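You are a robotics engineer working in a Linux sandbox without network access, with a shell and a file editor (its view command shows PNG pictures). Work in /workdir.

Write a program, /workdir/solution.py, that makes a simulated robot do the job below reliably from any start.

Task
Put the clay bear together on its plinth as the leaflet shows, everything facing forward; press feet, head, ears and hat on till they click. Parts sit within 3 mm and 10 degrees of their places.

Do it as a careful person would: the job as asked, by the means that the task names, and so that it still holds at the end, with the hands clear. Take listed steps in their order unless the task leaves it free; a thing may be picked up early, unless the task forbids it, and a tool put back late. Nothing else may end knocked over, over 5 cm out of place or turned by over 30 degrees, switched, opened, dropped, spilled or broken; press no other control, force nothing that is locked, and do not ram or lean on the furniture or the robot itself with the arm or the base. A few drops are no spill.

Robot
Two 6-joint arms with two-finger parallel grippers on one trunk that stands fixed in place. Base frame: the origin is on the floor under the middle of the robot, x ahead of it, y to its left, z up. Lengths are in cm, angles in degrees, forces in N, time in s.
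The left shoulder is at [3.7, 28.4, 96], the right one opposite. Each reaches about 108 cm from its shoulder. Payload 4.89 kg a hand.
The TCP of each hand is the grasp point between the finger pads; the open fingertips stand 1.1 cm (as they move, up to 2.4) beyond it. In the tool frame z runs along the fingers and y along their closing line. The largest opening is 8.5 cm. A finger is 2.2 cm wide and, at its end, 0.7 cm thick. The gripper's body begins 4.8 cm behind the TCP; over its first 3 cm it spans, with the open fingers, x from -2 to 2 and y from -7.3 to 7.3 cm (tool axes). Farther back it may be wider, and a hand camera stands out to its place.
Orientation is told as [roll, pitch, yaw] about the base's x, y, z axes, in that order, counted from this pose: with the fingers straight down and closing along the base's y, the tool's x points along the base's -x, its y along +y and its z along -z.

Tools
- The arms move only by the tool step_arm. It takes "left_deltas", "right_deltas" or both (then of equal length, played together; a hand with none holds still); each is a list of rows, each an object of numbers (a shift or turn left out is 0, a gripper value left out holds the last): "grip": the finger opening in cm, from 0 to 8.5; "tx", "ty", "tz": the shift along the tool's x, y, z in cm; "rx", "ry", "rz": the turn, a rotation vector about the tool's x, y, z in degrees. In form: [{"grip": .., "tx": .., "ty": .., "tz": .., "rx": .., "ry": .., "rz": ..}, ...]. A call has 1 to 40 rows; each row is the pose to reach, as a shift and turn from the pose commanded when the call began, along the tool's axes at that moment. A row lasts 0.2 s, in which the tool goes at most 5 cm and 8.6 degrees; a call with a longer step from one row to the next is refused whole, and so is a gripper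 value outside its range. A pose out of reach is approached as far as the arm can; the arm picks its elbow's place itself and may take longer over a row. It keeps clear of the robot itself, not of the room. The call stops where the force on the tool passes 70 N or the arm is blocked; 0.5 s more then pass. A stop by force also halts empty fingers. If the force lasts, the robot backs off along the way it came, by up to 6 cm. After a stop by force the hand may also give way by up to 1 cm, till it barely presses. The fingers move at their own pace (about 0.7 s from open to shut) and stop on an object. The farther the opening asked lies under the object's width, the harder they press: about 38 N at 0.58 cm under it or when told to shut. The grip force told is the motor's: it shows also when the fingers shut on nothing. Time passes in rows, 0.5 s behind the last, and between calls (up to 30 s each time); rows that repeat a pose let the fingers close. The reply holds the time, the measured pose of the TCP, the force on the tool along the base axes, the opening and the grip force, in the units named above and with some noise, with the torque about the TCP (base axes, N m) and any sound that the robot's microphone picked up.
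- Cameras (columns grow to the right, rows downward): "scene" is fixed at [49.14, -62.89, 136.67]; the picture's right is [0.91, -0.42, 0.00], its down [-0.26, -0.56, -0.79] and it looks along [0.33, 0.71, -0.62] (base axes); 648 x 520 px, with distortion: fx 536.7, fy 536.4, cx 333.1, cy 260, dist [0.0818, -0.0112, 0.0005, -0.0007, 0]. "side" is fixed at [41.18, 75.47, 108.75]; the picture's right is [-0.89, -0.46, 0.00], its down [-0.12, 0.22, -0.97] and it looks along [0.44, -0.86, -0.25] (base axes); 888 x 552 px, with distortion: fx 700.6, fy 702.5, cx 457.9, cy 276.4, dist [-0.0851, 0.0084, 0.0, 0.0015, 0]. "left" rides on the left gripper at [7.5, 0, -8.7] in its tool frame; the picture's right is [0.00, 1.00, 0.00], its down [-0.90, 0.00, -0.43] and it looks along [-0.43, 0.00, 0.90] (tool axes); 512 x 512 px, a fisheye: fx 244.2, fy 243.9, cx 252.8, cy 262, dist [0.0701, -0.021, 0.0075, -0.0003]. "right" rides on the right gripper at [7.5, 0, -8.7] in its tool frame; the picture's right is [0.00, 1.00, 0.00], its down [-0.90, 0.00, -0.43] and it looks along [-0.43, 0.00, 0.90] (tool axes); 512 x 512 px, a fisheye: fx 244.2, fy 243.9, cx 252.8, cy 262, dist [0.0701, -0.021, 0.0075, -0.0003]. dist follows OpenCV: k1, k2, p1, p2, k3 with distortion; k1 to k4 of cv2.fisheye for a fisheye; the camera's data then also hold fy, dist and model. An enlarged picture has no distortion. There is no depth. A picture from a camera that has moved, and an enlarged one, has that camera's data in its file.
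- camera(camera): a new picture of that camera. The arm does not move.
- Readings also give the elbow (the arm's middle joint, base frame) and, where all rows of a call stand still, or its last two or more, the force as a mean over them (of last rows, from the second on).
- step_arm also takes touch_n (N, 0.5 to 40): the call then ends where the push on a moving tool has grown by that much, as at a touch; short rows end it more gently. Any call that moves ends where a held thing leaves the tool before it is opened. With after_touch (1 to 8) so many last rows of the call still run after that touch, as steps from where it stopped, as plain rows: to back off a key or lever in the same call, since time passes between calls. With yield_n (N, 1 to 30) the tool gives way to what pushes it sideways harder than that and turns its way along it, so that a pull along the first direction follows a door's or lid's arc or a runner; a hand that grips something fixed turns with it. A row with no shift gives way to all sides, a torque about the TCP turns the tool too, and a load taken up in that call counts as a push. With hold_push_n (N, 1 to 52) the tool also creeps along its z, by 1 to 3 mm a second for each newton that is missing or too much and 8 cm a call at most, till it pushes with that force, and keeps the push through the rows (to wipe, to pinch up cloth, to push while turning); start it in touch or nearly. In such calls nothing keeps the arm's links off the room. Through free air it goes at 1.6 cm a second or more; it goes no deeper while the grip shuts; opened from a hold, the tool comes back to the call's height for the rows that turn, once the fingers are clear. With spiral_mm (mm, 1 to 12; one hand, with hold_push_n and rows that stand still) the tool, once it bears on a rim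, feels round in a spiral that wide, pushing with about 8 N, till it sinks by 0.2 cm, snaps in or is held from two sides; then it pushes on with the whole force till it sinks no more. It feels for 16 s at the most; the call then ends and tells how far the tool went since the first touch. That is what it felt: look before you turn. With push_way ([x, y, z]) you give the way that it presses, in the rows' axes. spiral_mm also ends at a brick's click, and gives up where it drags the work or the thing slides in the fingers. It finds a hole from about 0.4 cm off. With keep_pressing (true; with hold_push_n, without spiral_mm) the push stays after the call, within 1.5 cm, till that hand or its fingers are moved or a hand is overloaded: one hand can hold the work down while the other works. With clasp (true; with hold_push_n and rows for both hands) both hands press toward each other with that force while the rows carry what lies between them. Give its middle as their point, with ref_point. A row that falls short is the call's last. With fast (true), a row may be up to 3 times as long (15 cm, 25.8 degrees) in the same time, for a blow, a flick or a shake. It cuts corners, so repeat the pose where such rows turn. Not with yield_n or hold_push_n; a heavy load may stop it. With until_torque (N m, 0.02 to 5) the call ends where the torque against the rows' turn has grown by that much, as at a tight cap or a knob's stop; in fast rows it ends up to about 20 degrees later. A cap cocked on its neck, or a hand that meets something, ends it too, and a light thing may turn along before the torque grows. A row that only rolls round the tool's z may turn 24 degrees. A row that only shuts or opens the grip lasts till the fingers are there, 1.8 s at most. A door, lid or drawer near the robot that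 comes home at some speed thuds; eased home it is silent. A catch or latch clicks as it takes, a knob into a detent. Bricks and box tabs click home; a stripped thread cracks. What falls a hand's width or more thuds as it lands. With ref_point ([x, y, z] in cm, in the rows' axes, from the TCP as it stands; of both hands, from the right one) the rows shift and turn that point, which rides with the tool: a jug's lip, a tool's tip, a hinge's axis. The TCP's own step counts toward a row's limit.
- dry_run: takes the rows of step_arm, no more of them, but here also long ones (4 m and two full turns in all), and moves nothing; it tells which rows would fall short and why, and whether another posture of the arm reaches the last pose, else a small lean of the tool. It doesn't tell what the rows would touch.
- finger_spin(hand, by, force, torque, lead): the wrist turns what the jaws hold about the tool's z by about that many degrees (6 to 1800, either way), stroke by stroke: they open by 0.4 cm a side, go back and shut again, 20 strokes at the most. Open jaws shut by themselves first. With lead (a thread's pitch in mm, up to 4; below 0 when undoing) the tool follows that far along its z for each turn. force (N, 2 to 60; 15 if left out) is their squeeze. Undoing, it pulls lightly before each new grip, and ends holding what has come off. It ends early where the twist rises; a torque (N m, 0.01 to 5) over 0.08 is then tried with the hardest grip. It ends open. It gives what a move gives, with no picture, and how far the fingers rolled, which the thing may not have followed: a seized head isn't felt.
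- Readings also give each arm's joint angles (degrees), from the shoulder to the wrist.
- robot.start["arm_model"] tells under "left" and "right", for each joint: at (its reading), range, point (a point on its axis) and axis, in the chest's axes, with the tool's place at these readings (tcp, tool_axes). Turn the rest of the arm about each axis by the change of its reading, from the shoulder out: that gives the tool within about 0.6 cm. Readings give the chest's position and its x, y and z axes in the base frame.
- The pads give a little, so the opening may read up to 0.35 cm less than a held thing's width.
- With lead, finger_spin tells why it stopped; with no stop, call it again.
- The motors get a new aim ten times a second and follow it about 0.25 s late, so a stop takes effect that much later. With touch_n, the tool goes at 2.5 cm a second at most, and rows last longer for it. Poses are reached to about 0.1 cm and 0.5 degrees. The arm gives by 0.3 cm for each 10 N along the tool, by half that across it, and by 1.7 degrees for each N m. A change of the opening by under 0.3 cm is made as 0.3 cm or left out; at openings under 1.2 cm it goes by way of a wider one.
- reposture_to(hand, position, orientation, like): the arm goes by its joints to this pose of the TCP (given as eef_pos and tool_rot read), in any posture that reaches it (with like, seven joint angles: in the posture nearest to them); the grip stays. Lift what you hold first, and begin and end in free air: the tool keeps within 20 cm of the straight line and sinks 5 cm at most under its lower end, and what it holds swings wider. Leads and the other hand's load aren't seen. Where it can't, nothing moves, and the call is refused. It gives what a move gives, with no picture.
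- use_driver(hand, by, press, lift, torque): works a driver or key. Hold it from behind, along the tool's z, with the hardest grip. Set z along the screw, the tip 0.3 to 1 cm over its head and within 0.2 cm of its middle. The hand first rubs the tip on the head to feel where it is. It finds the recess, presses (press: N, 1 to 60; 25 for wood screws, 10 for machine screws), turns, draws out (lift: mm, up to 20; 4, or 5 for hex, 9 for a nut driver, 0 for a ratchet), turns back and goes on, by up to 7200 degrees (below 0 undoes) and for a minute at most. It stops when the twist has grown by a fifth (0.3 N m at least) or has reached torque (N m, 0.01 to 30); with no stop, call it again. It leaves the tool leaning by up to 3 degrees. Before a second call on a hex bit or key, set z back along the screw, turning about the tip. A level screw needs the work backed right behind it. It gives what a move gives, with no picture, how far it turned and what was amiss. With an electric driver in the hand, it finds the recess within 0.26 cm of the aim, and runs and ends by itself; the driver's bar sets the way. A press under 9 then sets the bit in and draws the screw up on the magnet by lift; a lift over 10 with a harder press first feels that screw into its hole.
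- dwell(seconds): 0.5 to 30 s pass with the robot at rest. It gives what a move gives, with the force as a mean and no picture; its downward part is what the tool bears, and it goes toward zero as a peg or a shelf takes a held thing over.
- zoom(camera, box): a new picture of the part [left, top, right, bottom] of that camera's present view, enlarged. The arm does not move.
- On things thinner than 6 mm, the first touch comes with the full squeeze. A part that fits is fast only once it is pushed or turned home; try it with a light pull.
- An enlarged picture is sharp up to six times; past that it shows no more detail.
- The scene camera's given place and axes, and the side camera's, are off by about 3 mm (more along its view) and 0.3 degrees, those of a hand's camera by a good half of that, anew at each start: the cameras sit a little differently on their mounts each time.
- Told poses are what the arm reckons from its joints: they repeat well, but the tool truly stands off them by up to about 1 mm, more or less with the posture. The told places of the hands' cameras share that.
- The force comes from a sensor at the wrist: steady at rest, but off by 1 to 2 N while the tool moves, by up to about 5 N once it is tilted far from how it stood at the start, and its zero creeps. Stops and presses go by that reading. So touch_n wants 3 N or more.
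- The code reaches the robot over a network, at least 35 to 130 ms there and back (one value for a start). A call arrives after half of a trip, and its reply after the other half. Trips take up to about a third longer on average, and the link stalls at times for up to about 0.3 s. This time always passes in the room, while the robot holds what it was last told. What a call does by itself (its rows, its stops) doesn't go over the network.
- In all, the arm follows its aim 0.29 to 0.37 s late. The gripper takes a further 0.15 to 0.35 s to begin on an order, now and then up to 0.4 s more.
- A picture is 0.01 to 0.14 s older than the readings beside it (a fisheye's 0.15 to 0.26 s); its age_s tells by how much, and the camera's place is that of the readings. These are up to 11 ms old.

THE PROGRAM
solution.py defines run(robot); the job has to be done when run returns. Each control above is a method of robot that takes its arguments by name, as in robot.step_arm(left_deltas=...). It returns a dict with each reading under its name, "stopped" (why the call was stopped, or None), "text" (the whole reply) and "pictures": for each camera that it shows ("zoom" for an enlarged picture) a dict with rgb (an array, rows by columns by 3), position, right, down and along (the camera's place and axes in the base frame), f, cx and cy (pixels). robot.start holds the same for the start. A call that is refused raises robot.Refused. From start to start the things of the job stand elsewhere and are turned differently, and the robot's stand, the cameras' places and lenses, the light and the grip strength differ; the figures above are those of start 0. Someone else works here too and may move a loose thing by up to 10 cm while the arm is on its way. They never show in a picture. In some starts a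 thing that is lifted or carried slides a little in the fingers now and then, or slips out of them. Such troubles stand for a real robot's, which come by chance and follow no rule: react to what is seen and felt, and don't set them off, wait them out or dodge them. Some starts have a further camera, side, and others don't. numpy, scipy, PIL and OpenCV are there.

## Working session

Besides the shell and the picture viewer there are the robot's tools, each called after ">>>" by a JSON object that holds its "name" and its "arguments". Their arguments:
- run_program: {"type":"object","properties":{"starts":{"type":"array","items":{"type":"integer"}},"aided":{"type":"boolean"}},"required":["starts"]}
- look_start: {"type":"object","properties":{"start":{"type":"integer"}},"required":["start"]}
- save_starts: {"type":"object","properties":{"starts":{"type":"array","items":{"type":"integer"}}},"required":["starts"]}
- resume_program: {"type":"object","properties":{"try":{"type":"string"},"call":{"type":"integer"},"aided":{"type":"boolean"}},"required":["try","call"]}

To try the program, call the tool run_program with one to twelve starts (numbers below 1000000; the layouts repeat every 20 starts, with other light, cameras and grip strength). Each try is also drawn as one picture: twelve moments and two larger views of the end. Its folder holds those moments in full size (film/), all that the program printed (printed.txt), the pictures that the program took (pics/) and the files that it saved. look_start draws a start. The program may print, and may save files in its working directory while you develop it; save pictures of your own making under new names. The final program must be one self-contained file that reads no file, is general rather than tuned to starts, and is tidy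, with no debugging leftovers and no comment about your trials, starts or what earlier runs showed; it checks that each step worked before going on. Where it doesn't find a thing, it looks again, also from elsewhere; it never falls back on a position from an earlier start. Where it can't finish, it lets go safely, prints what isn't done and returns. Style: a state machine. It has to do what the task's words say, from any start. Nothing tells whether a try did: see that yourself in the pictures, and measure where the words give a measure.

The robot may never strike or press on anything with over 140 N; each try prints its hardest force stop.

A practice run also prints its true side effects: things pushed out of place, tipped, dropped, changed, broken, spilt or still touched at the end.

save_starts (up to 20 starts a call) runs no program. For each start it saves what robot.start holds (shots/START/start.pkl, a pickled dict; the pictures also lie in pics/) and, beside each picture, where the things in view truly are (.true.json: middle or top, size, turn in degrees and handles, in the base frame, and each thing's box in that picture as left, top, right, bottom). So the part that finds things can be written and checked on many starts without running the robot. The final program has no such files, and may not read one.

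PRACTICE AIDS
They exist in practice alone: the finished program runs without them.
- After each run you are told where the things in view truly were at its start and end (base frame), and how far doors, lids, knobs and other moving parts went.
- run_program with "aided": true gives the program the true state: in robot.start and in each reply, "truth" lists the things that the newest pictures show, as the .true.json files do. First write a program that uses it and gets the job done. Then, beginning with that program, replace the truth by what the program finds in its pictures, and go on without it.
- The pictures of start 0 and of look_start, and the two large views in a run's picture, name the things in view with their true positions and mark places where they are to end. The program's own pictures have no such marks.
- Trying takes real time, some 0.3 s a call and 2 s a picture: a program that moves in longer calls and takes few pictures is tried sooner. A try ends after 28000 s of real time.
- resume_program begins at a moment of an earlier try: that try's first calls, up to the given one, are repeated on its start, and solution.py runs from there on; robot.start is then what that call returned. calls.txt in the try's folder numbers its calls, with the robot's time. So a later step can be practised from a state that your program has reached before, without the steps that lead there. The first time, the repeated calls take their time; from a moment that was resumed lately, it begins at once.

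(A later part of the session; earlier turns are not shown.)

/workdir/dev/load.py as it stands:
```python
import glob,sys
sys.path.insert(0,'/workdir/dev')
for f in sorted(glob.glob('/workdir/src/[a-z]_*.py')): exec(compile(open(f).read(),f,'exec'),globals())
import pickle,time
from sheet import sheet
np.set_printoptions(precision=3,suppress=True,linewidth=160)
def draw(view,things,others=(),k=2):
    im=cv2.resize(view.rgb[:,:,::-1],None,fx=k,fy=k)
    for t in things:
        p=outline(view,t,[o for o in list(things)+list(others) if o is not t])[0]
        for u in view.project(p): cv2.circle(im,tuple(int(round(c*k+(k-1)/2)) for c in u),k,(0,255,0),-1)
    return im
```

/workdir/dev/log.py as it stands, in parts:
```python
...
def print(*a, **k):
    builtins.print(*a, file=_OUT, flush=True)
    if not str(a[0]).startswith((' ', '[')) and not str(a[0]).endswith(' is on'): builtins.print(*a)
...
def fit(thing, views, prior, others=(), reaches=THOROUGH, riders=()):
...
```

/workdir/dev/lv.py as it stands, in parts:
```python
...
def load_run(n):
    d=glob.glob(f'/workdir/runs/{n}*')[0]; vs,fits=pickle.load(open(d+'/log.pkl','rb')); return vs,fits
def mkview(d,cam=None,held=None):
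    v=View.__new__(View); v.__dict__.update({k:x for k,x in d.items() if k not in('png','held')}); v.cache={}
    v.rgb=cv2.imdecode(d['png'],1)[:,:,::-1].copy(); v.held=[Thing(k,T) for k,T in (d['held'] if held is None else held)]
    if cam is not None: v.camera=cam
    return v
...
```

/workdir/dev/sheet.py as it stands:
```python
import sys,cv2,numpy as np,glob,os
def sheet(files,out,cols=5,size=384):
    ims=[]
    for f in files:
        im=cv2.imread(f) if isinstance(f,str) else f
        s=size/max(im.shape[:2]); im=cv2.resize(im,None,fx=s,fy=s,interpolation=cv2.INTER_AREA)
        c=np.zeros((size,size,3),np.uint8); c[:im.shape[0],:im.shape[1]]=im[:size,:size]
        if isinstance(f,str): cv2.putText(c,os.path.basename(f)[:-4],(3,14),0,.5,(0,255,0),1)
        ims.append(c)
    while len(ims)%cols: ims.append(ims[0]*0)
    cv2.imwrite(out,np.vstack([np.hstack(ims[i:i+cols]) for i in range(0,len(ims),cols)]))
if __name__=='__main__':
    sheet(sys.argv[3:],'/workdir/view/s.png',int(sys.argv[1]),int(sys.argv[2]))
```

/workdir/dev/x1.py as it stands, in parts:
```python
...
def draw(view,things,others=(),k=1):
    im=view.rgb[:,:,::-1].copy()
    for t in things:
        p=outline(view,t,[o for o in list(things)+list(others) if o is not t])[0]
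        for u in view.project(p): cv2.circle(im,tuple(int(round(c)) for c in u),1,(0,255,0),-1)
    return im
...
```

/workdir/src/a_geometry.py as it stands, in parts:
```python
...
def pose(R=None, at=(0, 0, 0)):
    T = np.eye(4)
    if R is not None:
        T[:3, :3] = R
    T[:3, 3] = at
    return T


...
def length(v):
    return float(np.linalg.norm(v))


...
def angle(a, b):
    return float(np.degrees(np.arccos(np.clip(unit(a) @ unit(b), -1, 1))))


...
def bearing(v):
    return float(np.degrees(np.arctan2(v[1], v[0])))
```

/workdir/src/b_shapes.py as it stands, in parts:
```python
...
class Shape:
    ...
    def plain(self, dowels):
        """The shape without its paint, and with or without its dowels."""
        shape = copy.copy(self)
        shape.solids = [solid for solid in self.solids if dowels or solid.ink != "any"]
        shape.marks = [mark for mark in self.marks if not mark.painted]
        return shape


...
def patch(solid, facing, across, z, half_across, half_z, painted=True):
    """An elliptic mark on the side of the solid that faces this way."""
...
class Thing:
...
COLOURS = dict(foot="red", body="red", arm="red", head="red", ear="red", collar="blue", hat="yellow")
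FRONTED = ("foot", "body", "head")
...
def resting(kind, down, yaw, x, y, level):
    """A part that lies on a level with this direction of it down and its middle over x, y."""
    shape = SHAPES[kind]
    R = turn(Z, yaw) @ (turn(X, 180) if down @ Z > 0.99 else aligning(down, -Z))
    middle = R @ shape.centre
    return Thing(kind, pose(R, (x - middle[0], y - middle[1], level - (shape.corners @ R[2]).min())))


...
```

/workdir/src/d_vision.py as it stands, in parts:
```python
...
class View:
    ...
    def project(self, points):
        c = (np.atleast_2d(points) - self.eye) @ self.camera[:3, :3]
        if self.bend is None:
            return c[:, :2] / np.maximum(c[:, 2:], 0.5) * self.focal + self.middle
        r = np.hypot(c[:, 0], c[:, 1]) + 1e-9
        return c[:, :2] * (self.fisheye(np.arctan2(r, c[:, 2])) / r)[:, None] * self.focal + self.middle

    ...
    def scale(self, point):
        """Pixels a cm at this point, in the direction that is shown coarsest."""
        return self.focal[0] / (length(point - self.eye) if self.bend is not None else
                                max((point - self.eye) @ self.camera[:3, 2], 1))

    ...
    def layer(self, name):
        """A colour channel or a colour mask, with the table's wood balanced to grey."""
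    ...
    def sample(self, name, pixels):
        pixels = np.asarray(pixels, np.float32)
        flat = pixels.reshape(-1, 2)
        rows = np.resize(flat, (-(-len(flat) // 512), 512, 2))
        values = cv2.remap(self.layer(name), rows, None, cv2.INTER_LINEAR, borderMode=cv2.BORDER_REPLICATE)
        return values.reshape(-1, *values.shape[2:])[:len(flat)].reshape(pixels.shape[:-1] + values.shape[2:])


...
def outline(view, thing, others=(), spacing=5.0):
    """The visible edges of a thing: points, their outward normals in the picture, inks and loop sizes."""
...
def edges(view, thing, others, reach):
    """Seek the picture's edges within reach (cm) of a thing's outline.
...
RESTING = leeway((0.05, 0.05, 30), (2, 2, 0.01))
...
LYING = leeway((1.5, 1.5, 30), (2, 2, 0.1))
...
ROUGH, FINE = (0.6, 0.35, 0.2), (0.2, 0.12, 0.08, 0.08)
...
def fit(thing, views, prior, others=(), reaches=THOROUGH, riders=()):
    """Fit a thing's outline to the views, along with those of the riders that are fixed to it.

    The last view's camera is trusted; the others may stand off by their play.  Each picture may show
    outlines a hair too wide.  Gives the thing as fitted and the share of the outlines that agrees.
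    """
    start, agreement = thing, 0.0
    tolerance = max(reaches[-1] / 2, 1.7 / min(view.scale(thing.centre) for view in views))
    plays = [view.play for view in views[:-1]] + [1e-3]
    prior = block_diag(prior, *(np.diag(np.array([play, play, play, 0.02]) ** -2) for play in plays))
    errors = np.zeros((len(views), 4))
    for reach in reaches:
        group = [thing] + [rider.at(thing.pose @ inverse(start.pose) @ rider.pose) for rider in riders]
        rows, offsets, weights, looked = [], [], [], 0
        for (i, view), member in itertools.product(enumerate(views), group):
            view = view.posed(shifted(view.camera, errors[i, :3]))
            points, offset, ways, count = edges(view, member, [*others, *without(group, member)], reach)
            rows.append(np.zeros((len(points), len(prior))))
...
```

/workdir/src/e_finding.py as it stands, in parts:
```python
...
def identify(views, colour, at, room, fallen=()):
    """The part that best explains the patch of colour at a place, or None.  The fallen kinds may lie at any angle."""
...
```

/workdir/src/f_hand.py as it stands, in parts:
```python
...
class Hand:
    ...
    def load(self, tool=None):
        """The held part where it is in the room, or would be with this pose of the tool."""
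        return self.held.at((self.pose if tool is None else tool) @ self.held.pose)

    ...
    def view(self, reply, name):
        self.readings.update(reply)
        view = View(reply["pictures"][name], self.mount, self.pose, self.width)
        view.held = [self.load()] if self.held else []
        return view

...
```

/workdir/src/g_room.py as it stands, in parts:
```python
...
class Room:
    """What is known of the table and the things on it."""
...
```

```bash
cd /workdir; cat > dev/h4.py <<'EOF'
# replay an identify call: h4.py RUN "views"
exec(open('/workdir/dev/lv.py').read().split("if __name__")[0])
V,Fs=load_run(sys.argv[1]); fs=[f for f in Fs if f['who']=='identify' and 'colour' in f and f['views']==eval(sys.argv[2])][-1]
r2=Room(); r2.level=fs['level']; r2.plinth=Thing(*fs['known'][0]); r2.loose=[Thing(*k) for k in fs['known'][1:] if k[0]!='leaflet']
_rate=rate; R=[]
def rate(t,v,o):
    r=_rate(t,v,o); R.append(r); print('    ',t.kind,round(r[0],2),r[1].centre,-r[1].pose[2,:3],round(bearing(r[1].pose[:3,0])),round(r[2],2),[round(fit(Thing(t.kind,r[1].pose,t.shape.plain(True)),[x],LYING,o,FINE)[1],2) for x in v]); return r
views=[mkview(V[i]) for i in fs['views']]; t=identify(views,fs['colour'],fs['at'],r2,fs['fallen']); print(t and (t.kind,t.sure,t.centre))
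ims=[]
for th in (R[0][1],t):
    row=[]
    for v in views:
        th2=fit(th,[v],LYING,[],FINE)[0]; im=np.pad(draw(v,[th2],k=1),((300,300),(300,300),(0,0))); c=v.project(th.centre)[0].astype(int)+300; r=int(v.scale(th.centre)*th.shape.radius*1.3); row.append(cv2.resize(im[c[1]-r:c[1]+r,c[0]-r:c[0]+r],(400,400)))
    ims.append(np.hstack(row))
cv2.imwrite('/workdir/view/s.png',np.vstack(ims))
EOF
python3 dev/h4.py 014_start35 "[33,34,36]"
```

```text
     foot 0.33 [73.594 13.584 74.424] [ 0.    -0.005 -1.   ] 156 1.44 [0.34, 0.0, 0.48]
     foot 0.13 [72.991 13.832 74.729] [ 1.     0.    -0.001] 134 1.39 [0.25, 0.0, 0.0]
     foot 0.14 [73.207 13.087 74.428] [-0.002 -0.004  1.   ] -17 0.77 [0.0, 0.34, 0.0]
     foot 0.13 [72.942 13.748 74.731] [ 1.     0.    -0.003] 152 1.27 [0.28, 0.0, 0.0]
     foot 0.1 [73.479 13.564 74.73 ] [-1. -0.  0.] -18 0.91 [0.24, 0.0, 0.18]
     foot 0.12 [73.46  13.552 74.731] [-1.    -0.001  0.003] -12 0.91 [0.26, 0.0, 0.0]
     foot 0.19 [72.805 12.739 75.03 ] [ 0.     1.    -0.003] 93 0.18 [0.0, 0.27, 0.0]
     foot 0.17 [72.788 12.723 75.03 ] [ 0.     1.    -0.004] 94 0.14 [0.0, 0.32, 0.0]
     foot 0.14 [73.23  12.698 75.027] [0.003 1.    0.001] -91 0.02 [0.0, 0.0, 0.0]
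     foot 0.19 [73.251 12.713 75.029] [ 0.001  1.    -0.   ] -89 0.03 [0.0, 0.24, 0.0]
     foot 0.03 [72.946 12.455 75.03 ] [-0.  1. -0.] 160 0.12 [0.0, 0.0, 0.0]
     foot 0.06 [73.15 13.03 75.03] [-0.  1. -0.] -20 0.24 [0.0, 0.0, 0.0]
     foot 0.03 [72.951 12.465 75.03 ] [-0.  1. -0.] 160 0.11 [0.0, 0.0, 0.0]
     foot 0.06 [73.179 13.025 75.03 ] [-0.  1. -0.] -25 0.26 [0.0, 0.0, 0.0]
     foot 0.28 [73.309 13.589 74.267] [ 0.88   0.109 -0.463] 152 0.8 [0.0, 0.32, 0.42]
     foot 0.29 [73.351 13.618 74.261] [ 0.882  0.103 -0.459] 156 0.72 [0.2, 0.41, 0.32]
     foot 0.42 [73.371 13.641 74.391] [ 0.661  0.011 -0.75 ] 162 1.43 [0.49, 0.0, 0.49]
     foot 0.32 [73.318 13.618 74.265] [ 0.88   0.098 -0.464] 153 0.93 [0.0, 0.27, 0.41]
     foot 0.36 [73.575 13.583 74.426] [ 0.016 -0.007 -1.   ] 157 1.43 [0.33, 0.34, 0.32]
     foot 0.32 [73.256 13.381 74.389] [-0.684 -0.554 -0.475] -19 1.36 [0.39, 0.0, 0.37]
('foot', np.False_, array([73.371, 13.641, 74.391]))
```

View /workdir/view/s.png

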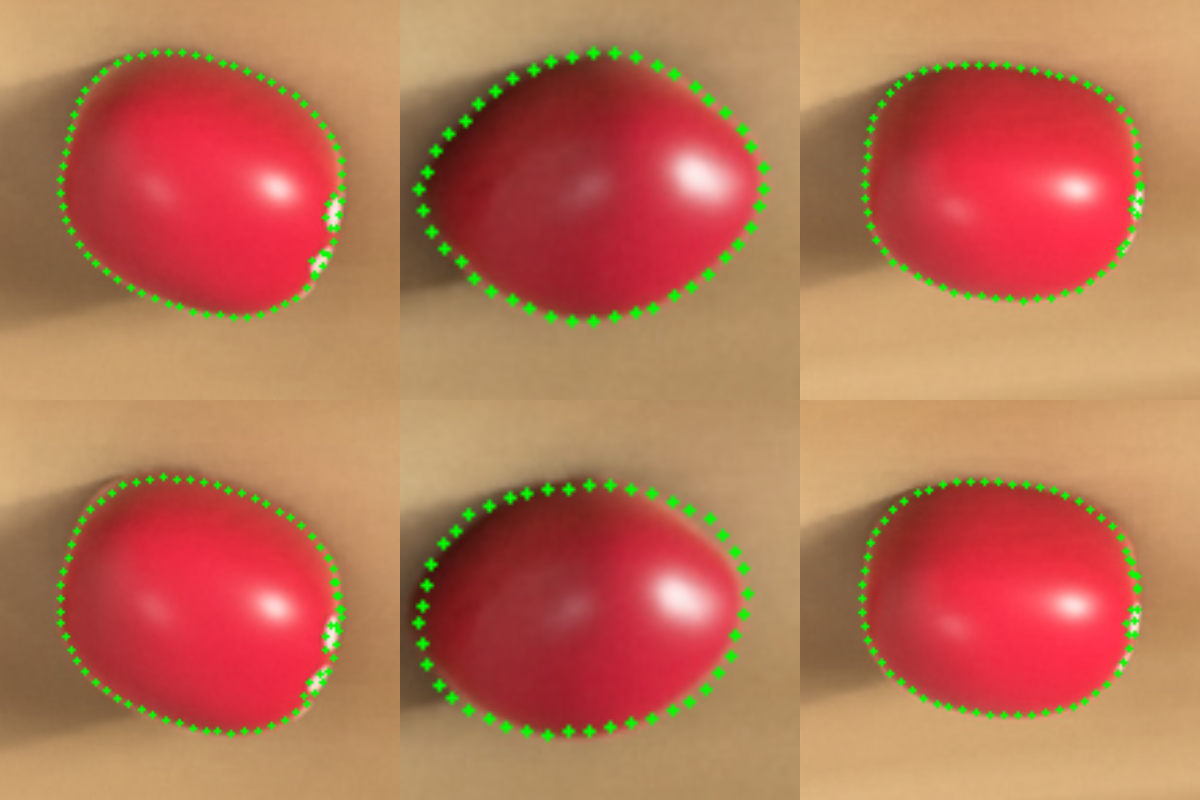

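```bash
cd /workdir; cat > dev/ib.py <<'EOF'
# identification benchmark: ib.py "RUNGLOB" [patch.py]
exec(open('/workdir/dev/lv.py').read().split("if __name__")[0])
if len(sys.argv)>2: exec(open(sys.argv[2]).read())
C=Counter(); t0=time.time()
for d in sorted(glob.glob('/workdir/runs/'+sys.argv[1])):
    V,Fs=pickle.load(open(d+'/log.pkl','rb')); seen=set()
    for fs in [f for f in Fs if f['who']=='identify' and 'colour' in f and f['views']]:
        key=(tuple(fs['views']),V[fs['views'][-1]]['play'],np.allclose(fs['cams'][-1],V[fs['views'][-1]]['told']),bool(fs['fallen']))
        if key in seen or len(seen)>45: continue
        seen.add(key)
        r2=Room(); r2.level=fs['level']; r2.plinth=Thing(*fs['known'][0]); r2.loose=[Thing(*k) for k in fs['known'][1:] if k[0]!='leaflet']
        views=[mkview(V[i],c) for i,c in zip(fs['views'],fs['cams'])]
        for v in views: v.play=0.4 if np.allclose(v.camera,v.told) else 0.05
        T=[x for i in fs['views'] for x in V[i]['truth'] or [] if COLOURS.get(x['name'].split()[-1])==fs['colour'] and length(np.subtract(x['centre'],fs['at'])[:2])<4 and x['centre'][2]>60]
        t=identify(views,fs['colour'],fs['at'],r2,fs['fallen'])
        if not T: C['ghost '+('none' if not t else 'SURE' if t.sure else 'unsure')]+=1; continue
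        if not t: C['missed']+=1; print(d[-7:],fs['views'],'missed',T[0]['name']); continue
        x=min(T,key=lambda x:length(t.centre-x['centre'])); tilt=angle(t.pose[:3,2],Z)
        ok=x['name'].split()[-1]==t.kind and length(t.centre-x['centre'])<1.2 and abs(tilt-x['tilt'])<14
        if ok and x['tilt']<5 and t.kind in FRONTED+('collar',): ok=abs((bearing(t.pose[:3,0])-x['yaw']+180)%360-180)<15
        k=('sure' if t.sure else 'unsure')+(' right' if ok else ' WRONG'); C[k]+=1
        if not ok: print(d[-7:],fs['views'],fs['fallen'],k,t.kind,t.centre,round(tilt),round(bearing(t.pose[:3,0])),'|',x['name'],x['centre'],x['tilt'],x['yaw'])
print(dict(C),round(time.time()-t0))
EOF
cat > /tmp/pa.py <<'EOF'
src=open('/workdir/src/d_vision.py').read()
src=src.replace("np.diag(np.array([play, play, play, 0.02]) ** -2) for play in plays","np.diag(np.array([play, play, play, max(0.02, 1.5/view.scale(thing.centre))]) ** -2) for play,view in zip(plays,views)")
exec(src)
EOF
export OMP_NUM_THREADS=1; (python3 dev/ib.py "014*" > /tmp/a.txt & python3 dev/ib.py "014*" /tmp/pa.py > /tmp/b.txt; wait); cut -c1-170 /tmp/a.txt /tmp/b.txt
```

```text
start32 [6] [] unsure WRONG head [ 55.382 -26.086  76.11 ] 1 20 | bear head [55.2, -26.0, 76.1] 0 -160.0
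start32 [20] missed bear ear
start32 [6] [] unsure WRONG head [ 55.146 -26.059  76.073] 1 20 | bear head [55.2, -26.0, 76.1] 0 -160.0
start34 [4, 5] missed bear body
start34 [12, 13] missed party hat
start34 [9] missed bear foot
start34 [12, 13] missed party hat
start34 [9, 31] missed bear foot
start34 [9, 31] missed bear foot
start34 [9, 31, 32] missed bear foot
start34 [9, 31, 32] ['foot'] unsure WRONG foot [66.068 27.896 73.841] 125 82 | bear foot [65.8, 27.9, 74.5] 0 82.0
start35 [33, 34] missed bear foot
start35 [33, 34, 36] missed bear foot
start35 [33, 34, 36] ['foot'] unsure WRONG foot [73.371 13.641 74.391] 41 162 | bear foot [73.6, 13.5, 74.5] 0 157.0
start38 [8, 9] missed bear foot
{'sure right': 118, 'unsure WRONG': 4, 'unsure right': 20, 'missed': 11, 'ghost none': 33, 'ghost SURE': 5, 'ghost unsure': 6} 29
start32 [6] [] unsure WRONG head [ 55.381 -26.081  76.125] 1 20 | bear head [55.2, -26.0, 76.1] 0 -160.0
start32 [11, 12] missed bear foot
start32 [20] missed bear ear
start32 [6] [] unsure WRONG head [ 55.145 -26.06   76.075] 1 20 | bear head [55.2, -26.0, 76.1] 0 -160.0
start32 [11, 12] missed bear foot
start34 [4, 5] missed bear body
start34 [12, 13] missed party hat
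start34 [9] missed bear foot
start34 [12, 13] missed party hat
start34 [14, 15] missed bear foot
start34 [9, 31] missed bear foot
start34 [9, 31] ['foot'] unsure WRONG foot [65.66  27.709 74.054] 68 -57 | bear foot [65.8, 27.9, 74.5] 0 82.0
start34 [9, 31, 32] missed bear foot
start34 [9, 31, 32] ['foot'] unsure WRONG foot [65.803 27.65  74.229] 59 76 | bear foot [65.8, 27.9, 74.5] 0 82.0
start35 [8, 9] missed bear foot
start35 [49, 50] missed bear foot
{'sure right': 112, 'unsure WRONG': 4, 'missed': 12, 'unsure right': 25, 'ghost none': 32, 'ghost SURE': 7, 'ghost unsure': 5} 29
```

```bash
cd /workdir; cat >> dev/h4.py <<'EOF'
for v in views:
    th=fit(Thing(R[0][1].kind,R[0][1].pose,R[0][1].shape.plain(True)),[v],LYING,[],ROUGH)[0]
    for reach in (0.3,0.08):
        p,off,w,n=edges(v,th,[],reach); print('scale',round(v.scale(th.centre)),reach,n,len(off),np.round(off[::max(1,len(off)//25)],2))
    pts,nrm,_,_=outline(v,th); px=v.project(pts)
    for j in (0,len(pts)//3,2*len(pts)//3): print('   ',np.round(v.sample('red',px[j]+np.arange(-10,8,2)[:,None]*nrm[j]),2))
EOF
sed -i 's/for th in (R\[0\]\[1\],t):/for th in (R[0][1],t or R[0][1]):/' dev/h4.py; python3 dev/h4.py 014_start34 "[9,31,32]" | cut -c1-200 | (head -3; tail -16)
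```

```text
     foot 0.32 [65.732 27.893 74.469] [-0.004 -0.    -1.   ] 82 1.61 [0.0, 0.37, 0.28]
     foot 0.0 [65.584 27.649 74.475] [-0. -0.  1.] -100 1.05 [0.0, 0.0, 0.0]
     foot 0.28 [64.839 27.792 74.775] [-1.     0.001  0.   ] 179 1.0 [0.0, 0.0, 0.0]
```

View /workdir/view/s.png

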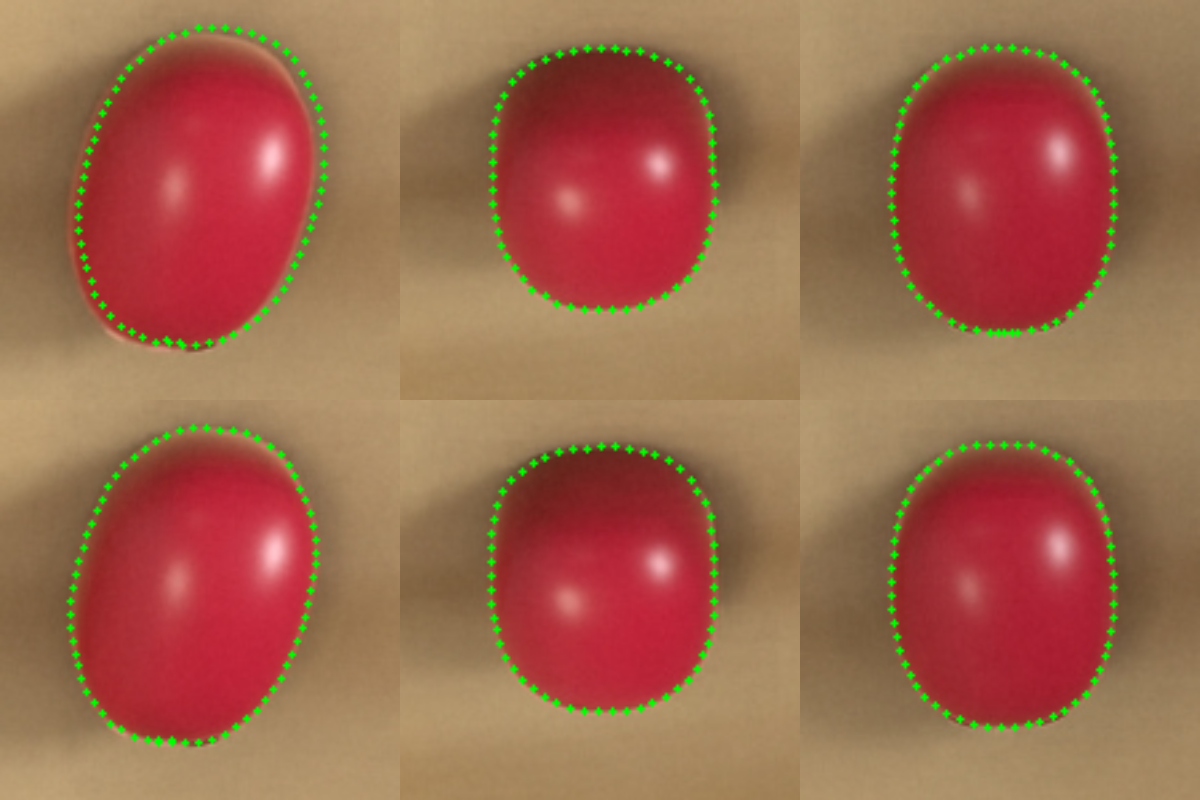

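```bash
cd /workdir; cat > dev/h5.py <<'EOF'
exec(open('/workdir/dev/lv.py').read().split("if __name__")[0])
V,Fs=load_run('014_start34')
v=mkview(V[32]); th=resting('foot',-Z,82,65.76,27.9,73.47); th=fit(th,[v],RESTING,[],ROUGH)[0]
print(v.scale(th.centre))
for reach in (0.3,0.15,0.08):
    p,off,w,n=edges(v,th,[],reach); print(reach,n,len(off),np.round(off[::max(1,len(off)//25)],2))
c=v.project(th.centre)[0].astype(int); r=int(v.scale(th.centre)*2.4)
col=v.layer('colour'); R,G,B=np.moveaxis(col,2,0)
L=[v.rgb[:,:,::-1],v.layer('red'),np.log(R+.02)-np.log(G+.02),R,G,B]
def g(a):
    a=a[c[1]-r:c[1]+r,c[0]-r:c[0]+r].astype(np.float32)
    if a.ndim==2: a=np.dstack([(a-a.min())/np.ptp(a)*255]*3)
    return cv2.resize(a,(400,400),interpolation=cv2.INTER_CUBIC).clip(0,255).astype(np.uint8)
cv2.imwrite('/workdir/view/s.png',np.vstack([np.hstack([g(a) for a in L[:3]]),np.hstack([g(a) for a in L[3:]])]))
pts,nrm,_,_=outline(v,th); px=v.project(pts)
for j in range(0,len(pts),len(pts)//7): print(nrm[j].round(1),np.round(v.sample('red',px[j]+np.arange(-10,5,1.5)[:,None]*nrm[j]),2))
EOF
python3 dev/h5.py
```

```text
31.287998943637895
0.3 62 49 [-0.01 -0.01 -0.01 -0.02 -0.03 -0.03 -0.03 -0.02 -0.02 -0.03 -0.04 -0.04 -0.04 -0.05 -0.03 -0.01 -0.02 -0.03 -0.03 -0.02 -0.01 -0.01 -0.01 -0.01 -0.01 -0.01
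 -0.01 -0.01 -0.03 -0.04 -0.06 -0.06 -0.06 -0.04 -0.03 -0.03 -0.02 -0.03 -0.03 -0.03 -0.04 -0.04 -0.06 -0.06 -0.06 -0.02 -0.01 -0.01 -0.01]
0.15 62 30 [-0.01 -0.02 -0.02 -0.03 -0.03 -0.03 -0.03 -0.04 -0.04 -0.04 -0.01 -0.02 -0.02 -0.02 -0.02 -0.01 -0.01 -0.01 -0.01 -0.01 -0.01 -0.01 -0.03 -0.04 -0.02 -0.03
 -0.03 -0.02 -0.01 -0.01]
0.08 62 12 [-0.02 -0.02 -0.02 -0.02 -0.02 -0.01 -0.01 -0.01 -0.01 -0.01 -0.01 -0.02]
[1. 0.] [ 0.46  0.46  0.46  0.44  0.4   0.35  0.23  0.07 -0.03 -0.07]
[0.7 0.7] [ 0.46  0.44  0.43  0.41  0.38  0.29  0.11 -0.09 -0.17 -0.18]
[-0.3  1. ] [ 0.39  0.37  0.35  0.33  0.29  0.2   0.05 -0.11 -0.19 -0.19]
[-0.9  0.3] [ 0.35  0.34  0.33  0.32  0.3   0.26  0.14 -0.   -0.09 -0.11]
[-1.  -0.1] [ 0.31  0.29  0.29  0.3   0.29  0.25  0.15  0.02 -0.07 -0.1 ]
[-0.3 -0.9] [ 0.28  0.23  0.18  0.14  0.09  0.04 -0.02 -0.08 -0.13 -0.16]
[ 0.5 -0.9] [ 0.34  0.3   0.26  0.22  0.16  0.11  0.04 -0.02 -0.07 -0.1 ]
[ 1.  -0.1] [ 0.38  0.42  0.43  0.42  0.39  0.32  0.2   0.06 -0.04 -0.08]
```

View /workdir/view/s.png

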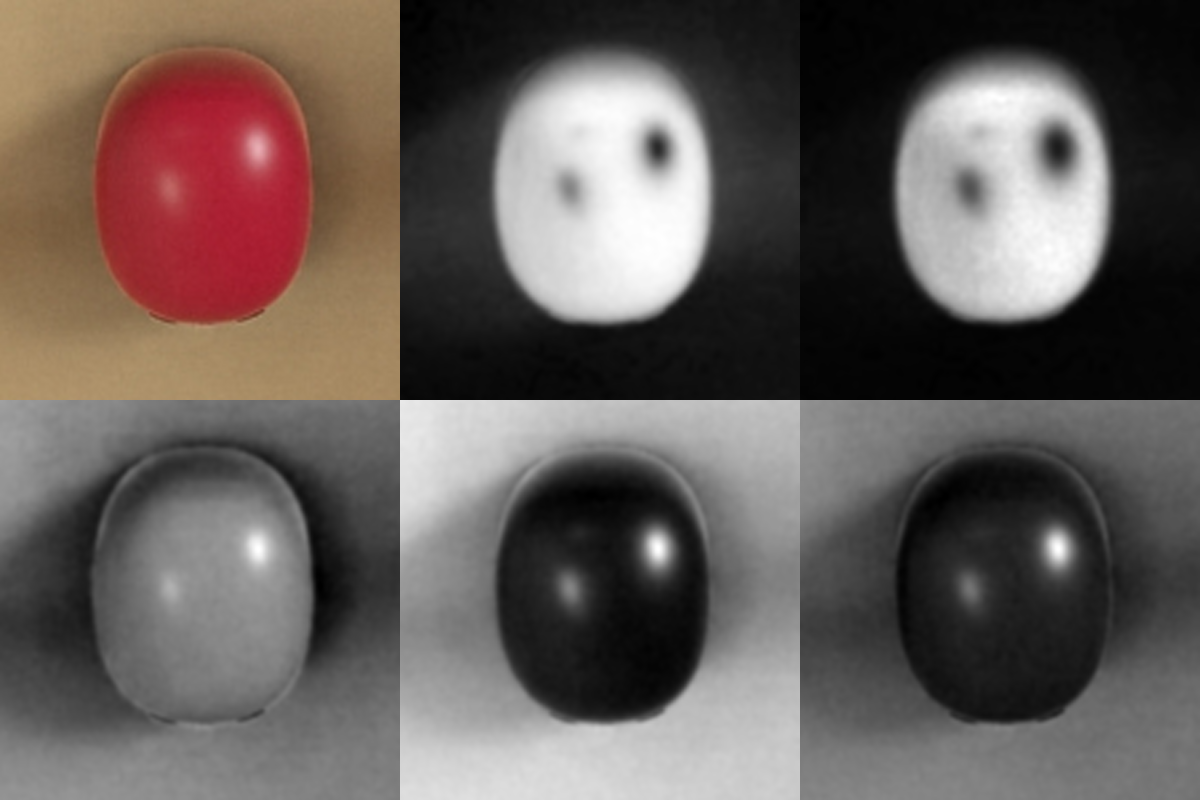

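```bash
cd /workdir && wc -l src/*.py && cat src/d_vision.py
```

```text
   114 src/a_geometry.py
   309 src/b_shapes.py
    99 src/c_robot_model.py
   295 src/d_vision.py
   235 src/e_finding.py
   113 src/f_hand.py
    96 src/g_room.py
   380 src/h_planner.py
   532 src/i_job.py
  2173 total
# -------------------------------------------------------------------- vision

class View:
    """A picture from a hand camera, with where the camera and the hand were."""

    def __init__(self, picture, mount, tool, width):
        """The mount is the camera's error on the hand, or None as long as that is not known."""
        self.rgb, self.tool, self.width = picture["rgb"], tool, width
        self.size = np.array(self.rgb.shape[1::-1])
        self.focal = np.array([picture["f"], picture.get("fy", picture["f"])])
        self.middle = np.array([picture["cx"], picture["cy"]])
        self.bend = picture["dist"] if picture.get("model") == "fisheye" else None
        self.told = pose(np.array([picture[k] for k in ("right", "down", "along")]).T, (tool @ LENS)[:3, 3])
        self.camera, self.play = self.told, 0.4
        self.held, self.cache = [], {}
        if mount is not None:
            self.correct(mount)

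    def correct(self, mount):
        self.camera, self.play = self.told @ mount, 0.05

    def posed(self, camera):
        view = copy.copy(self)
        view.camera = camera
        return view

    @property
    def eye(self):
        return self.camera[:3, 3]

    def fisheye(self, theta):
        return theta * (1 + sum(k * theta ** (2 * i + 2) for i, k in enumerate(self.bend)))

    def project(self, points):
        c = (np.atleast_2d(points) - self.eye) @ self.camera[:3, :3]
        if self.bend is None:
            return c[:, :2] / np.maximum(c[:, 2:], 0.5) * self.focal + self.middle
        r = np.hypot(c[:, 0], c[:, 1]) + 1e-9
        return c[:, :2] * (self.fisheye(np.arctan2(r, c[:, 2])) / r)[:, None] * self.focal + self.middle

    def ground(self, pixel, z):
        """Where the ray of a pixel meets the level z."""
        flat = (np.asarray(pixel) - self.middle) / self.focal
        if self.bend is not None:
            thetas = np.linspace(0, 1.5, 300)
            flat = unit(flat) * np.tan(np.interp(length(flat), self.fisheye(thetas), thetas))
        ray = self.camera[:3, :3] @ np.r_[flat, 1]
        return self.eye + ray * (z - self.eye[2]) / min(ray[2], -1e-3)

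    def scale(self, point):
        """Pixels a cm at this point, in the direction that is shown coarsest."""
        return self.focal[0] / (length(point - self.eye) if self.bend is not None else
                                max((point - self.eye) @ self.camera[:3, 2], 1))

    def frames(self, pixels, border=4):
        inside = ((pixels > border) & (pixels < self.size - 1 - border)).all(1)
        if self.bend is not None:
            inside &= np.linalg.norm((pixels - self.middle) / self.focal, axis=1) < 1.15
        return inside

    def shows_well(self, point):
        """Whether an enlarged picture of this point is worth taking."""
        return self.sees(point[None])[0] and angle(point - self.eye, self.camera[:3, 2]) < 52 \
            and length(point - self.eye) < 72

    def behind_hand(self, points, grow=0.04):
        """Which points the camera's own hand hides."""
        to_tool = inverse(self.tool)
        p, eye = apply(to_tool, points), apply(to_tool, self.eye)
        low, high = hand_boxes(self.width)[:, :-2]
        rays = (eye - p + 1e-9)[:, None]
        a, b = (low - grow - p[:, None]) / rays, (high + grow - p[:, None]) / rays
        return (np.minimum(a, b).max(2).clip(0) < np.maximum(a, b).min(2).clip(max=1)).any(1)

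    def sees(self, points, others=(), grow=0.04):
        seen = self.frames(self.project(points)) & ~self.behind_hand(points, grow)
        for thing in (*others, *self.held):
            back = inverse(thing.pose)
            local, eye = apply(back, points), apply(back, self.eye)
            for solid in thing.shape.solids:
                seen &= ~solid.hides(local, eye, -0.03)
        return seen

    def layer(self, name):
        """A colour channel or a colour mask, with the table's wood balanced to grey."""
        if "colour" not in self.cache:
            smooth = cv2.GaussianBlur(self.rgb.astype(np.float32), (0, 0), 0.8)
            self.cache["colour"] = smooth / np.float32(255 * wood_tint(smooth[::2, ::2]))
        if name not in self.cache:
            r, g, b = np.moveaxis(self.cache["colour"], 2, 0)
            self.cache[name] = np.ascontiguousarray({
                "red": lambda: r - 1.3 * g, "blue": lambda: (b - r) / 2, "yellow": lambda: g - b, "light": lambda: (r + g) / 2,
                "shade": lambda: -np.log(g + 0.02), "pallor": lambda: g / (r + 0.02),
                "is red": lambda: (g < 0.66 * r) & (r > 0.12),
                "is blue": lambda: (b > 2.15 * r) & (g > 1.3 * r) & (b > 0.3),
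                "is yellow": lambda: (g - b > 0.135 * r) & (g > 0.78 * r) & (g > 0.25),
                "is pale": lambda: (b > 1.17 * r) & (b < 2 * r) & (g > 0.8 * r) & (r > 0.33),
                "is wood": lambda: (abs(g - r) < 0.2 * r) & (b > 0.65 * r) & (b < 1.22 * r) & (r > 0.1),
            }[name](), np.float32)
        return self.cache[name]

    def sample(self, name, pixels):
        pixels = np.asarray(pixels, np.float32)
        flat = pixels.reshape(-1, 2)
        rows = np.resize(flat, (-(-len(flat) // 512), 512, 2))
        values = cv2.remap(self.layer(name), rows, None, cv2.INTER_LINEAR, borderMode=cv2.BORDER_REPLICATE)
        return values.reshape(-1, *values.shape[2:])[:len(flat)].reshape(pixels.shape[:-1] + values.shape[2:])


def wood_tint(rgb):
    """The colour of the table in a picture that is mostly table."""
    pixels = rgb.reshape(-1, 3).astype(float) + 1
    g, b = pixels[:, 1] / pixels[:, 0], pixels[:, 2] / pixels[:, 0]
    wood = (b > 0.4) & (b < 0.7) & (g > 0.68) & (g < 0.93) & (g - b > 0.17) & (pixels[:, 0] > 80)
    return np.array([1, np.median(g[wood]), np.median(b[wood])]) if wood.sum() > 2000 else np.array([1, 0.81, 0.57])


def outline(view, thing, others=(), spacing=5.0):
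    """The visible edges of a thing: points, their outward normals in the picture, inks and loop sizes."""
    eye = apply(inverse(thing.pose), view.eye)
    points, normals, inks, sizes = [], [], [], []
    for piece in thing.shape.solids + thing.shape.marks:
        if isinstance(piece, Solid):
            pixels = view.project(apply(thing.pose, piece.points))
            order = cv2.convexHull(pixels.astype(np.float32), returnPoints=False)[:, 0]
            loop, pixels, facing = piece.points[order], pixels[order], np.ones(len(order), bool)
        else:
            loop, pixels = piece.rim, view.project(apply(thing.pose, piece.rim))
            rays = eye - loop
            facing = np.sum(rays * piece.rim_normals, 1) > 0.25 * np.linalg.norm(rays, axis=1)
            if not facing.any():
                continue
        sides = np.roll(pixels, -1, 0) - pixels
        lengths = np.linalg.norm(sides, axis=1) + 1e-9
        ends = np.r_[0, np.cumsum(lengths)]
        marks = np.arange(spacing / 2, ends[-1], max(spacing, ends[-1] / 220))
        k = np.searchsorted(ends, marks) - 1
        share = ((marks - ends[k]) / lengths[k])[:, None]
        found = loop[k] * (1 - share) + np.roll(loop, -1, 0)[k] * share
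        area = cv2.contourArea(pixels.astype(np.float32), True)
        keep = facing[k]
        for solid in thing.shape.solids:
            if solid is not piece and (isinstance(piece, Solid) or solid is not thing.shape.solids[0]):
                keep = keep & ~solid.hides(found, eye, -0.02)
        points.append(apply(thing.pose, found[keep]))
        normals.append((np.c_[sides[k, 1], -sides[k, 0]] / lengths[k, None] * np.sign(area))[keep])
        inks += [piece.ink] * int(keep.sum())
        sizes += [abs(area) / ends[-1] * 2] * int(keep.sum())
    points, inks = np.vstack(points), np.array(inks)
    for other in (*others, *view.held):
        back = inverse(other.pose)
        local, beyond = apply(back, points), apply(back, 2 * points - view.eye)
        for solid in other.shape.solids:
            if solid.ink == "red":
                inks[(inks == "red") & solid.hides(local, beyond, -0.03)] = "any"
    seen = view.sees(points, others)
    return points[seen], np.vstack(normals)[seen], inks[seen], np.array(sizes)[seen]


def edges(view, thing, others, reach):
    """Seek the picture's edges within reach (cm) of a thing's outline.

    Gives the outline's points where one was found, how far off it is (cm), the way
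    in space in which that is measured, and how many points were looked at.
    """
    points, normals, inks, sizes = outline(view, thing, others)
    if len(points) == 0:
        return np.zeros((0, 3)), np.zeros(0), np.zeros((0, 3)), 0
    local = (points - view.eye) @ view.camera[:3, :3]
    scale = view.focal[0] / local[:, 2]
    span = float(np.clip(reach * np.median(scale), 2.5, 70))
    step = max(0.5, span / 30)
    ticks = np.arange(-span - 4 * step, span + 4.1 * step, step)
    lines = view.project(points)[:, None] + ticks[None, :, None] * normals[:, None]
    fall = np.zeros(lines.shape[:2])
    blur = max(1.0, 0.004 * np.median(scale), step) / step
    for ink in set(inks):
        mine = inks == ink
        name = "colour" if ink == "any" else ink.lstrip("-")
        slope = gaussian_filter1d(view.sample(name, lines[mine]), blur, axis=1, order=1) * blur
        if ink == "any":
            fall[mine] = np.sqrt(np.mean(slope ** 2, 2))
        else:
            fall[mine] = slope if ink[0] == "-" else -slope
    score = fall / (1 + (ticks / span) ** 2) * (abs(ticks) <= np.maximum(2.5, 0.8 * sizes)[:, None])
    best = score[:, 2:-2].argmax(1) + 2
    before, peak, after = (fall[np.arange(len(best)), best + d] for d in (-1, 0, 1))
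    found = (peak > 0.014) & (peak >= before) & (peak >= after)
    offset = ticks[best] + step * np.clip(0.5 * (before - after) / (before - 2 * peak + after - 1e-9), -1, 1)
    ways = np.c_[normals, -np.sum(normals * local[:, :2], 1) / local[:, 2]] @ view.camera[:3, :3].T
    return points[found], (offset / scale)[found], ways[found], len(points)


def robust_step(rows, offsets, weights, prior, state, width):
    """The step that best meets the rows, with outliers played down and a pull back to the prior."""
    step = np.zeros(rows.shape[1])
    for shrink in (2.5, 1.7, 1.2, 1, 1):
        w = weights / (1 + ((offsets - rows @ step) / (width * shrink)) ** 2) ** 2
        step = np.linalg.solve(rows.T @ (rows * w[:, None]) + prior, rows.T @ (w * offsets) - prior @ state)
    return step


def leeway(degrees, cm, axes=np.eye(3)):
    """How far a pose may be off, about and along these axes, as an information matrix."""
    both = np.kron(np.eye(2), axes)
    spread = np.r_[np.radians(degrees) * np.ones(3), cm * np.ones(3)]
    return both @ np.diag(spread ** -2.0) @ both.T


RESTING = leeway((0.05, 0.05, 30), (2, 2, 0.01))
UNTURNED = leeway((0.05, 0.05, 0.2), (0.2, 0.2, 0.01))
LYING = leeway((1.5, 1.5, 30), (2, 2, 0.1))
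ASKEW = leeway((10, 10, 30), (2, 2, 0.2))
FALLEN = leeway(30, 2)
ROUGH, FINE = (0.6, 0.35, 0.2), (0.2, 0.12, 0.08, 0.08)
THOROUGH = ROUGH + FINE[1:]


def edge_weights(view, thing, reach, found, looked):
    """An outline counts as a few independent points, however finely it is sampled."""
    spread = max(0.02, reach / 8, 0.5 / view.scale(thing.centre))
    return np.full(found, min(1, 20 / max(looked, 1)) / spread ** 2)


def fit(thing, views, prior, others=(), reaches=THOROUGH, riders=()):
    """Fit a thing's outline to the views, along with those of the riders that are fixed to it.

    The last view's camera is trusted; the others may stand off by their play.  Each picture may show
    outlines a hair too wide.  Gives the thing as fitted and the share of the outlines that agrees.
    """
    start, agreement = thing, 0.0
    tolerance = max(reaches[-1] / 2, 1.7 / min(view.scale(thing.centre) for view in views))
    plays = [view.play for view in views[:-1]] + [1e-3]
    prior = block_diag(prior, *(np.diag(np.array([play, play, play, 0.02]) ** -2) for play in plays))
    errors = np.zeros((len(views), 4))
    for reach in reaches:
        group = [thing] + [rider.at(thing.pose @ inverse(start.pose) @ rider.pose) for rider in riders]
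        rows, offsets, weights, looked = [], [], [], 0
        for (i, view), member in itertools.product(enumerate(views), group):
            view = view.posed(shifted(view.camera, errors[i, :3]))
            points, offset, ways, count = edges(view, member, [*others, *without(group, member)], reach)
            rows.append(np.zeros((len(points), len(prior))))
            rows[-1][:, :6] = np.c_[np.cross(points - thing.centre, ways), ways]
            rows[-1][:, 6 + 4 * i:10 + 4 * i] = np.c_[-ways, np.ones(len(points))]
            offsets.append(offset - errors[i, 3])
            weights.append(edge_weights(view, member, reach, len(points), count))
            looked += count
        rows, offsets = np.vstack(rows), np.concatenate(offsets)
        if len(offsets) < 12:
            return start, 0.0
        state = np.r_[rotation_vector(thing.pose @ inverse(start.pose)), thing.centre - start.centre, errors.ravel()]
        step = robust_step(rows, offsets, np.concatenate(weights), prior, state, max(0.7 * tolerance, reach / 3.5))
        thing = thing.at(shifted(turned(thing.pose, rotation(step[:3]), thing.centre), step[3:6]))
        errors += step[6:].reshape(-1, 4)
        agreement = np.sum(abs(offsets - rows @ step) < tolerance) / looked
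    return thing, float(agreement)


def calibrate(things, albums):
    """Fit the things on the table, its level and each camera's error on its mount to all its views at once.

    Gives the things as fitted and, for each album, the mount.
    """
    views = [(k, view) for k, album in enumerate(albums) for view in album]
    blocks = [leeway(0.22, (0.15, 0.15, 0.22))] * len(albums) + [leeway(10, 1)[2:5, 2:5]] * len(things) \
        + [np.eye(3) / 0.03 ** 2] * len(views) + [np.eye(1)]
    prior = block_diag(*blocks)
    columns = np.split(np.arange(len(prior)), np.cumsum([len(b) for b in blocks])[:-1])
    of_mount, of_thing, of_view = columns[:len(albums)], columns[len(albums):], columns[-1 - len(views):]
    state = np.zeros(len(prior))

    def unpacked():
        return ([t.at(shifted(turned(t.pose, rotation(state[c[0]] * Z), t.centre), state[[c[1], c[2], -1]]))
                 for t, c in zip(things, of_thing)], [pose(rotation(state[c[:3]]), state[c[3:]]) for c in of_mount])

    for reach in (0.9, 0.7, 0.5, 0.3, 0.2, 0.12, 0.08, 0.08):
        fitted, mounts = unpacked()
        rows, offsets, weights = [], [], []
        for ((k, view), own), (thing, its) in itertools.product(zip(views, of_view), zip(fitted, of_thing)):
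            view = view.posed(shifted(view.told @ mounts[k], state[own]))
            if view.frames(view.project(thing.centre))[0]:
                near = [other for other in without(fitted, thing) if length(other.centre - thing.centre) < 15]
                points, offset, ways, count = edges(view, thing, near, reach)
                row, axes = np.zeros((len(points), len(prior))), view.camera[:3, :3]
                row[:, of_mount[k]] = -np.c_[np.cross(points - view.eye, ways) @ axes, ways @ axes]
                row[:, np.r_[its, -1]] = np.c_[np.cross(points - thing.centre, ways)[:, 2], ways]
                row[:, own] = -ways
                rows.append(row)
                offsets.append(offset)
                weights.append(edge_weights(view, thing, reach, len(points), count))
        state += robust_step(np.vstack(rows), np.concatenate(offsets), np.concatenate(weights), prior, state,
                             max(0.03, reach / 3))
    return unpacked()
```

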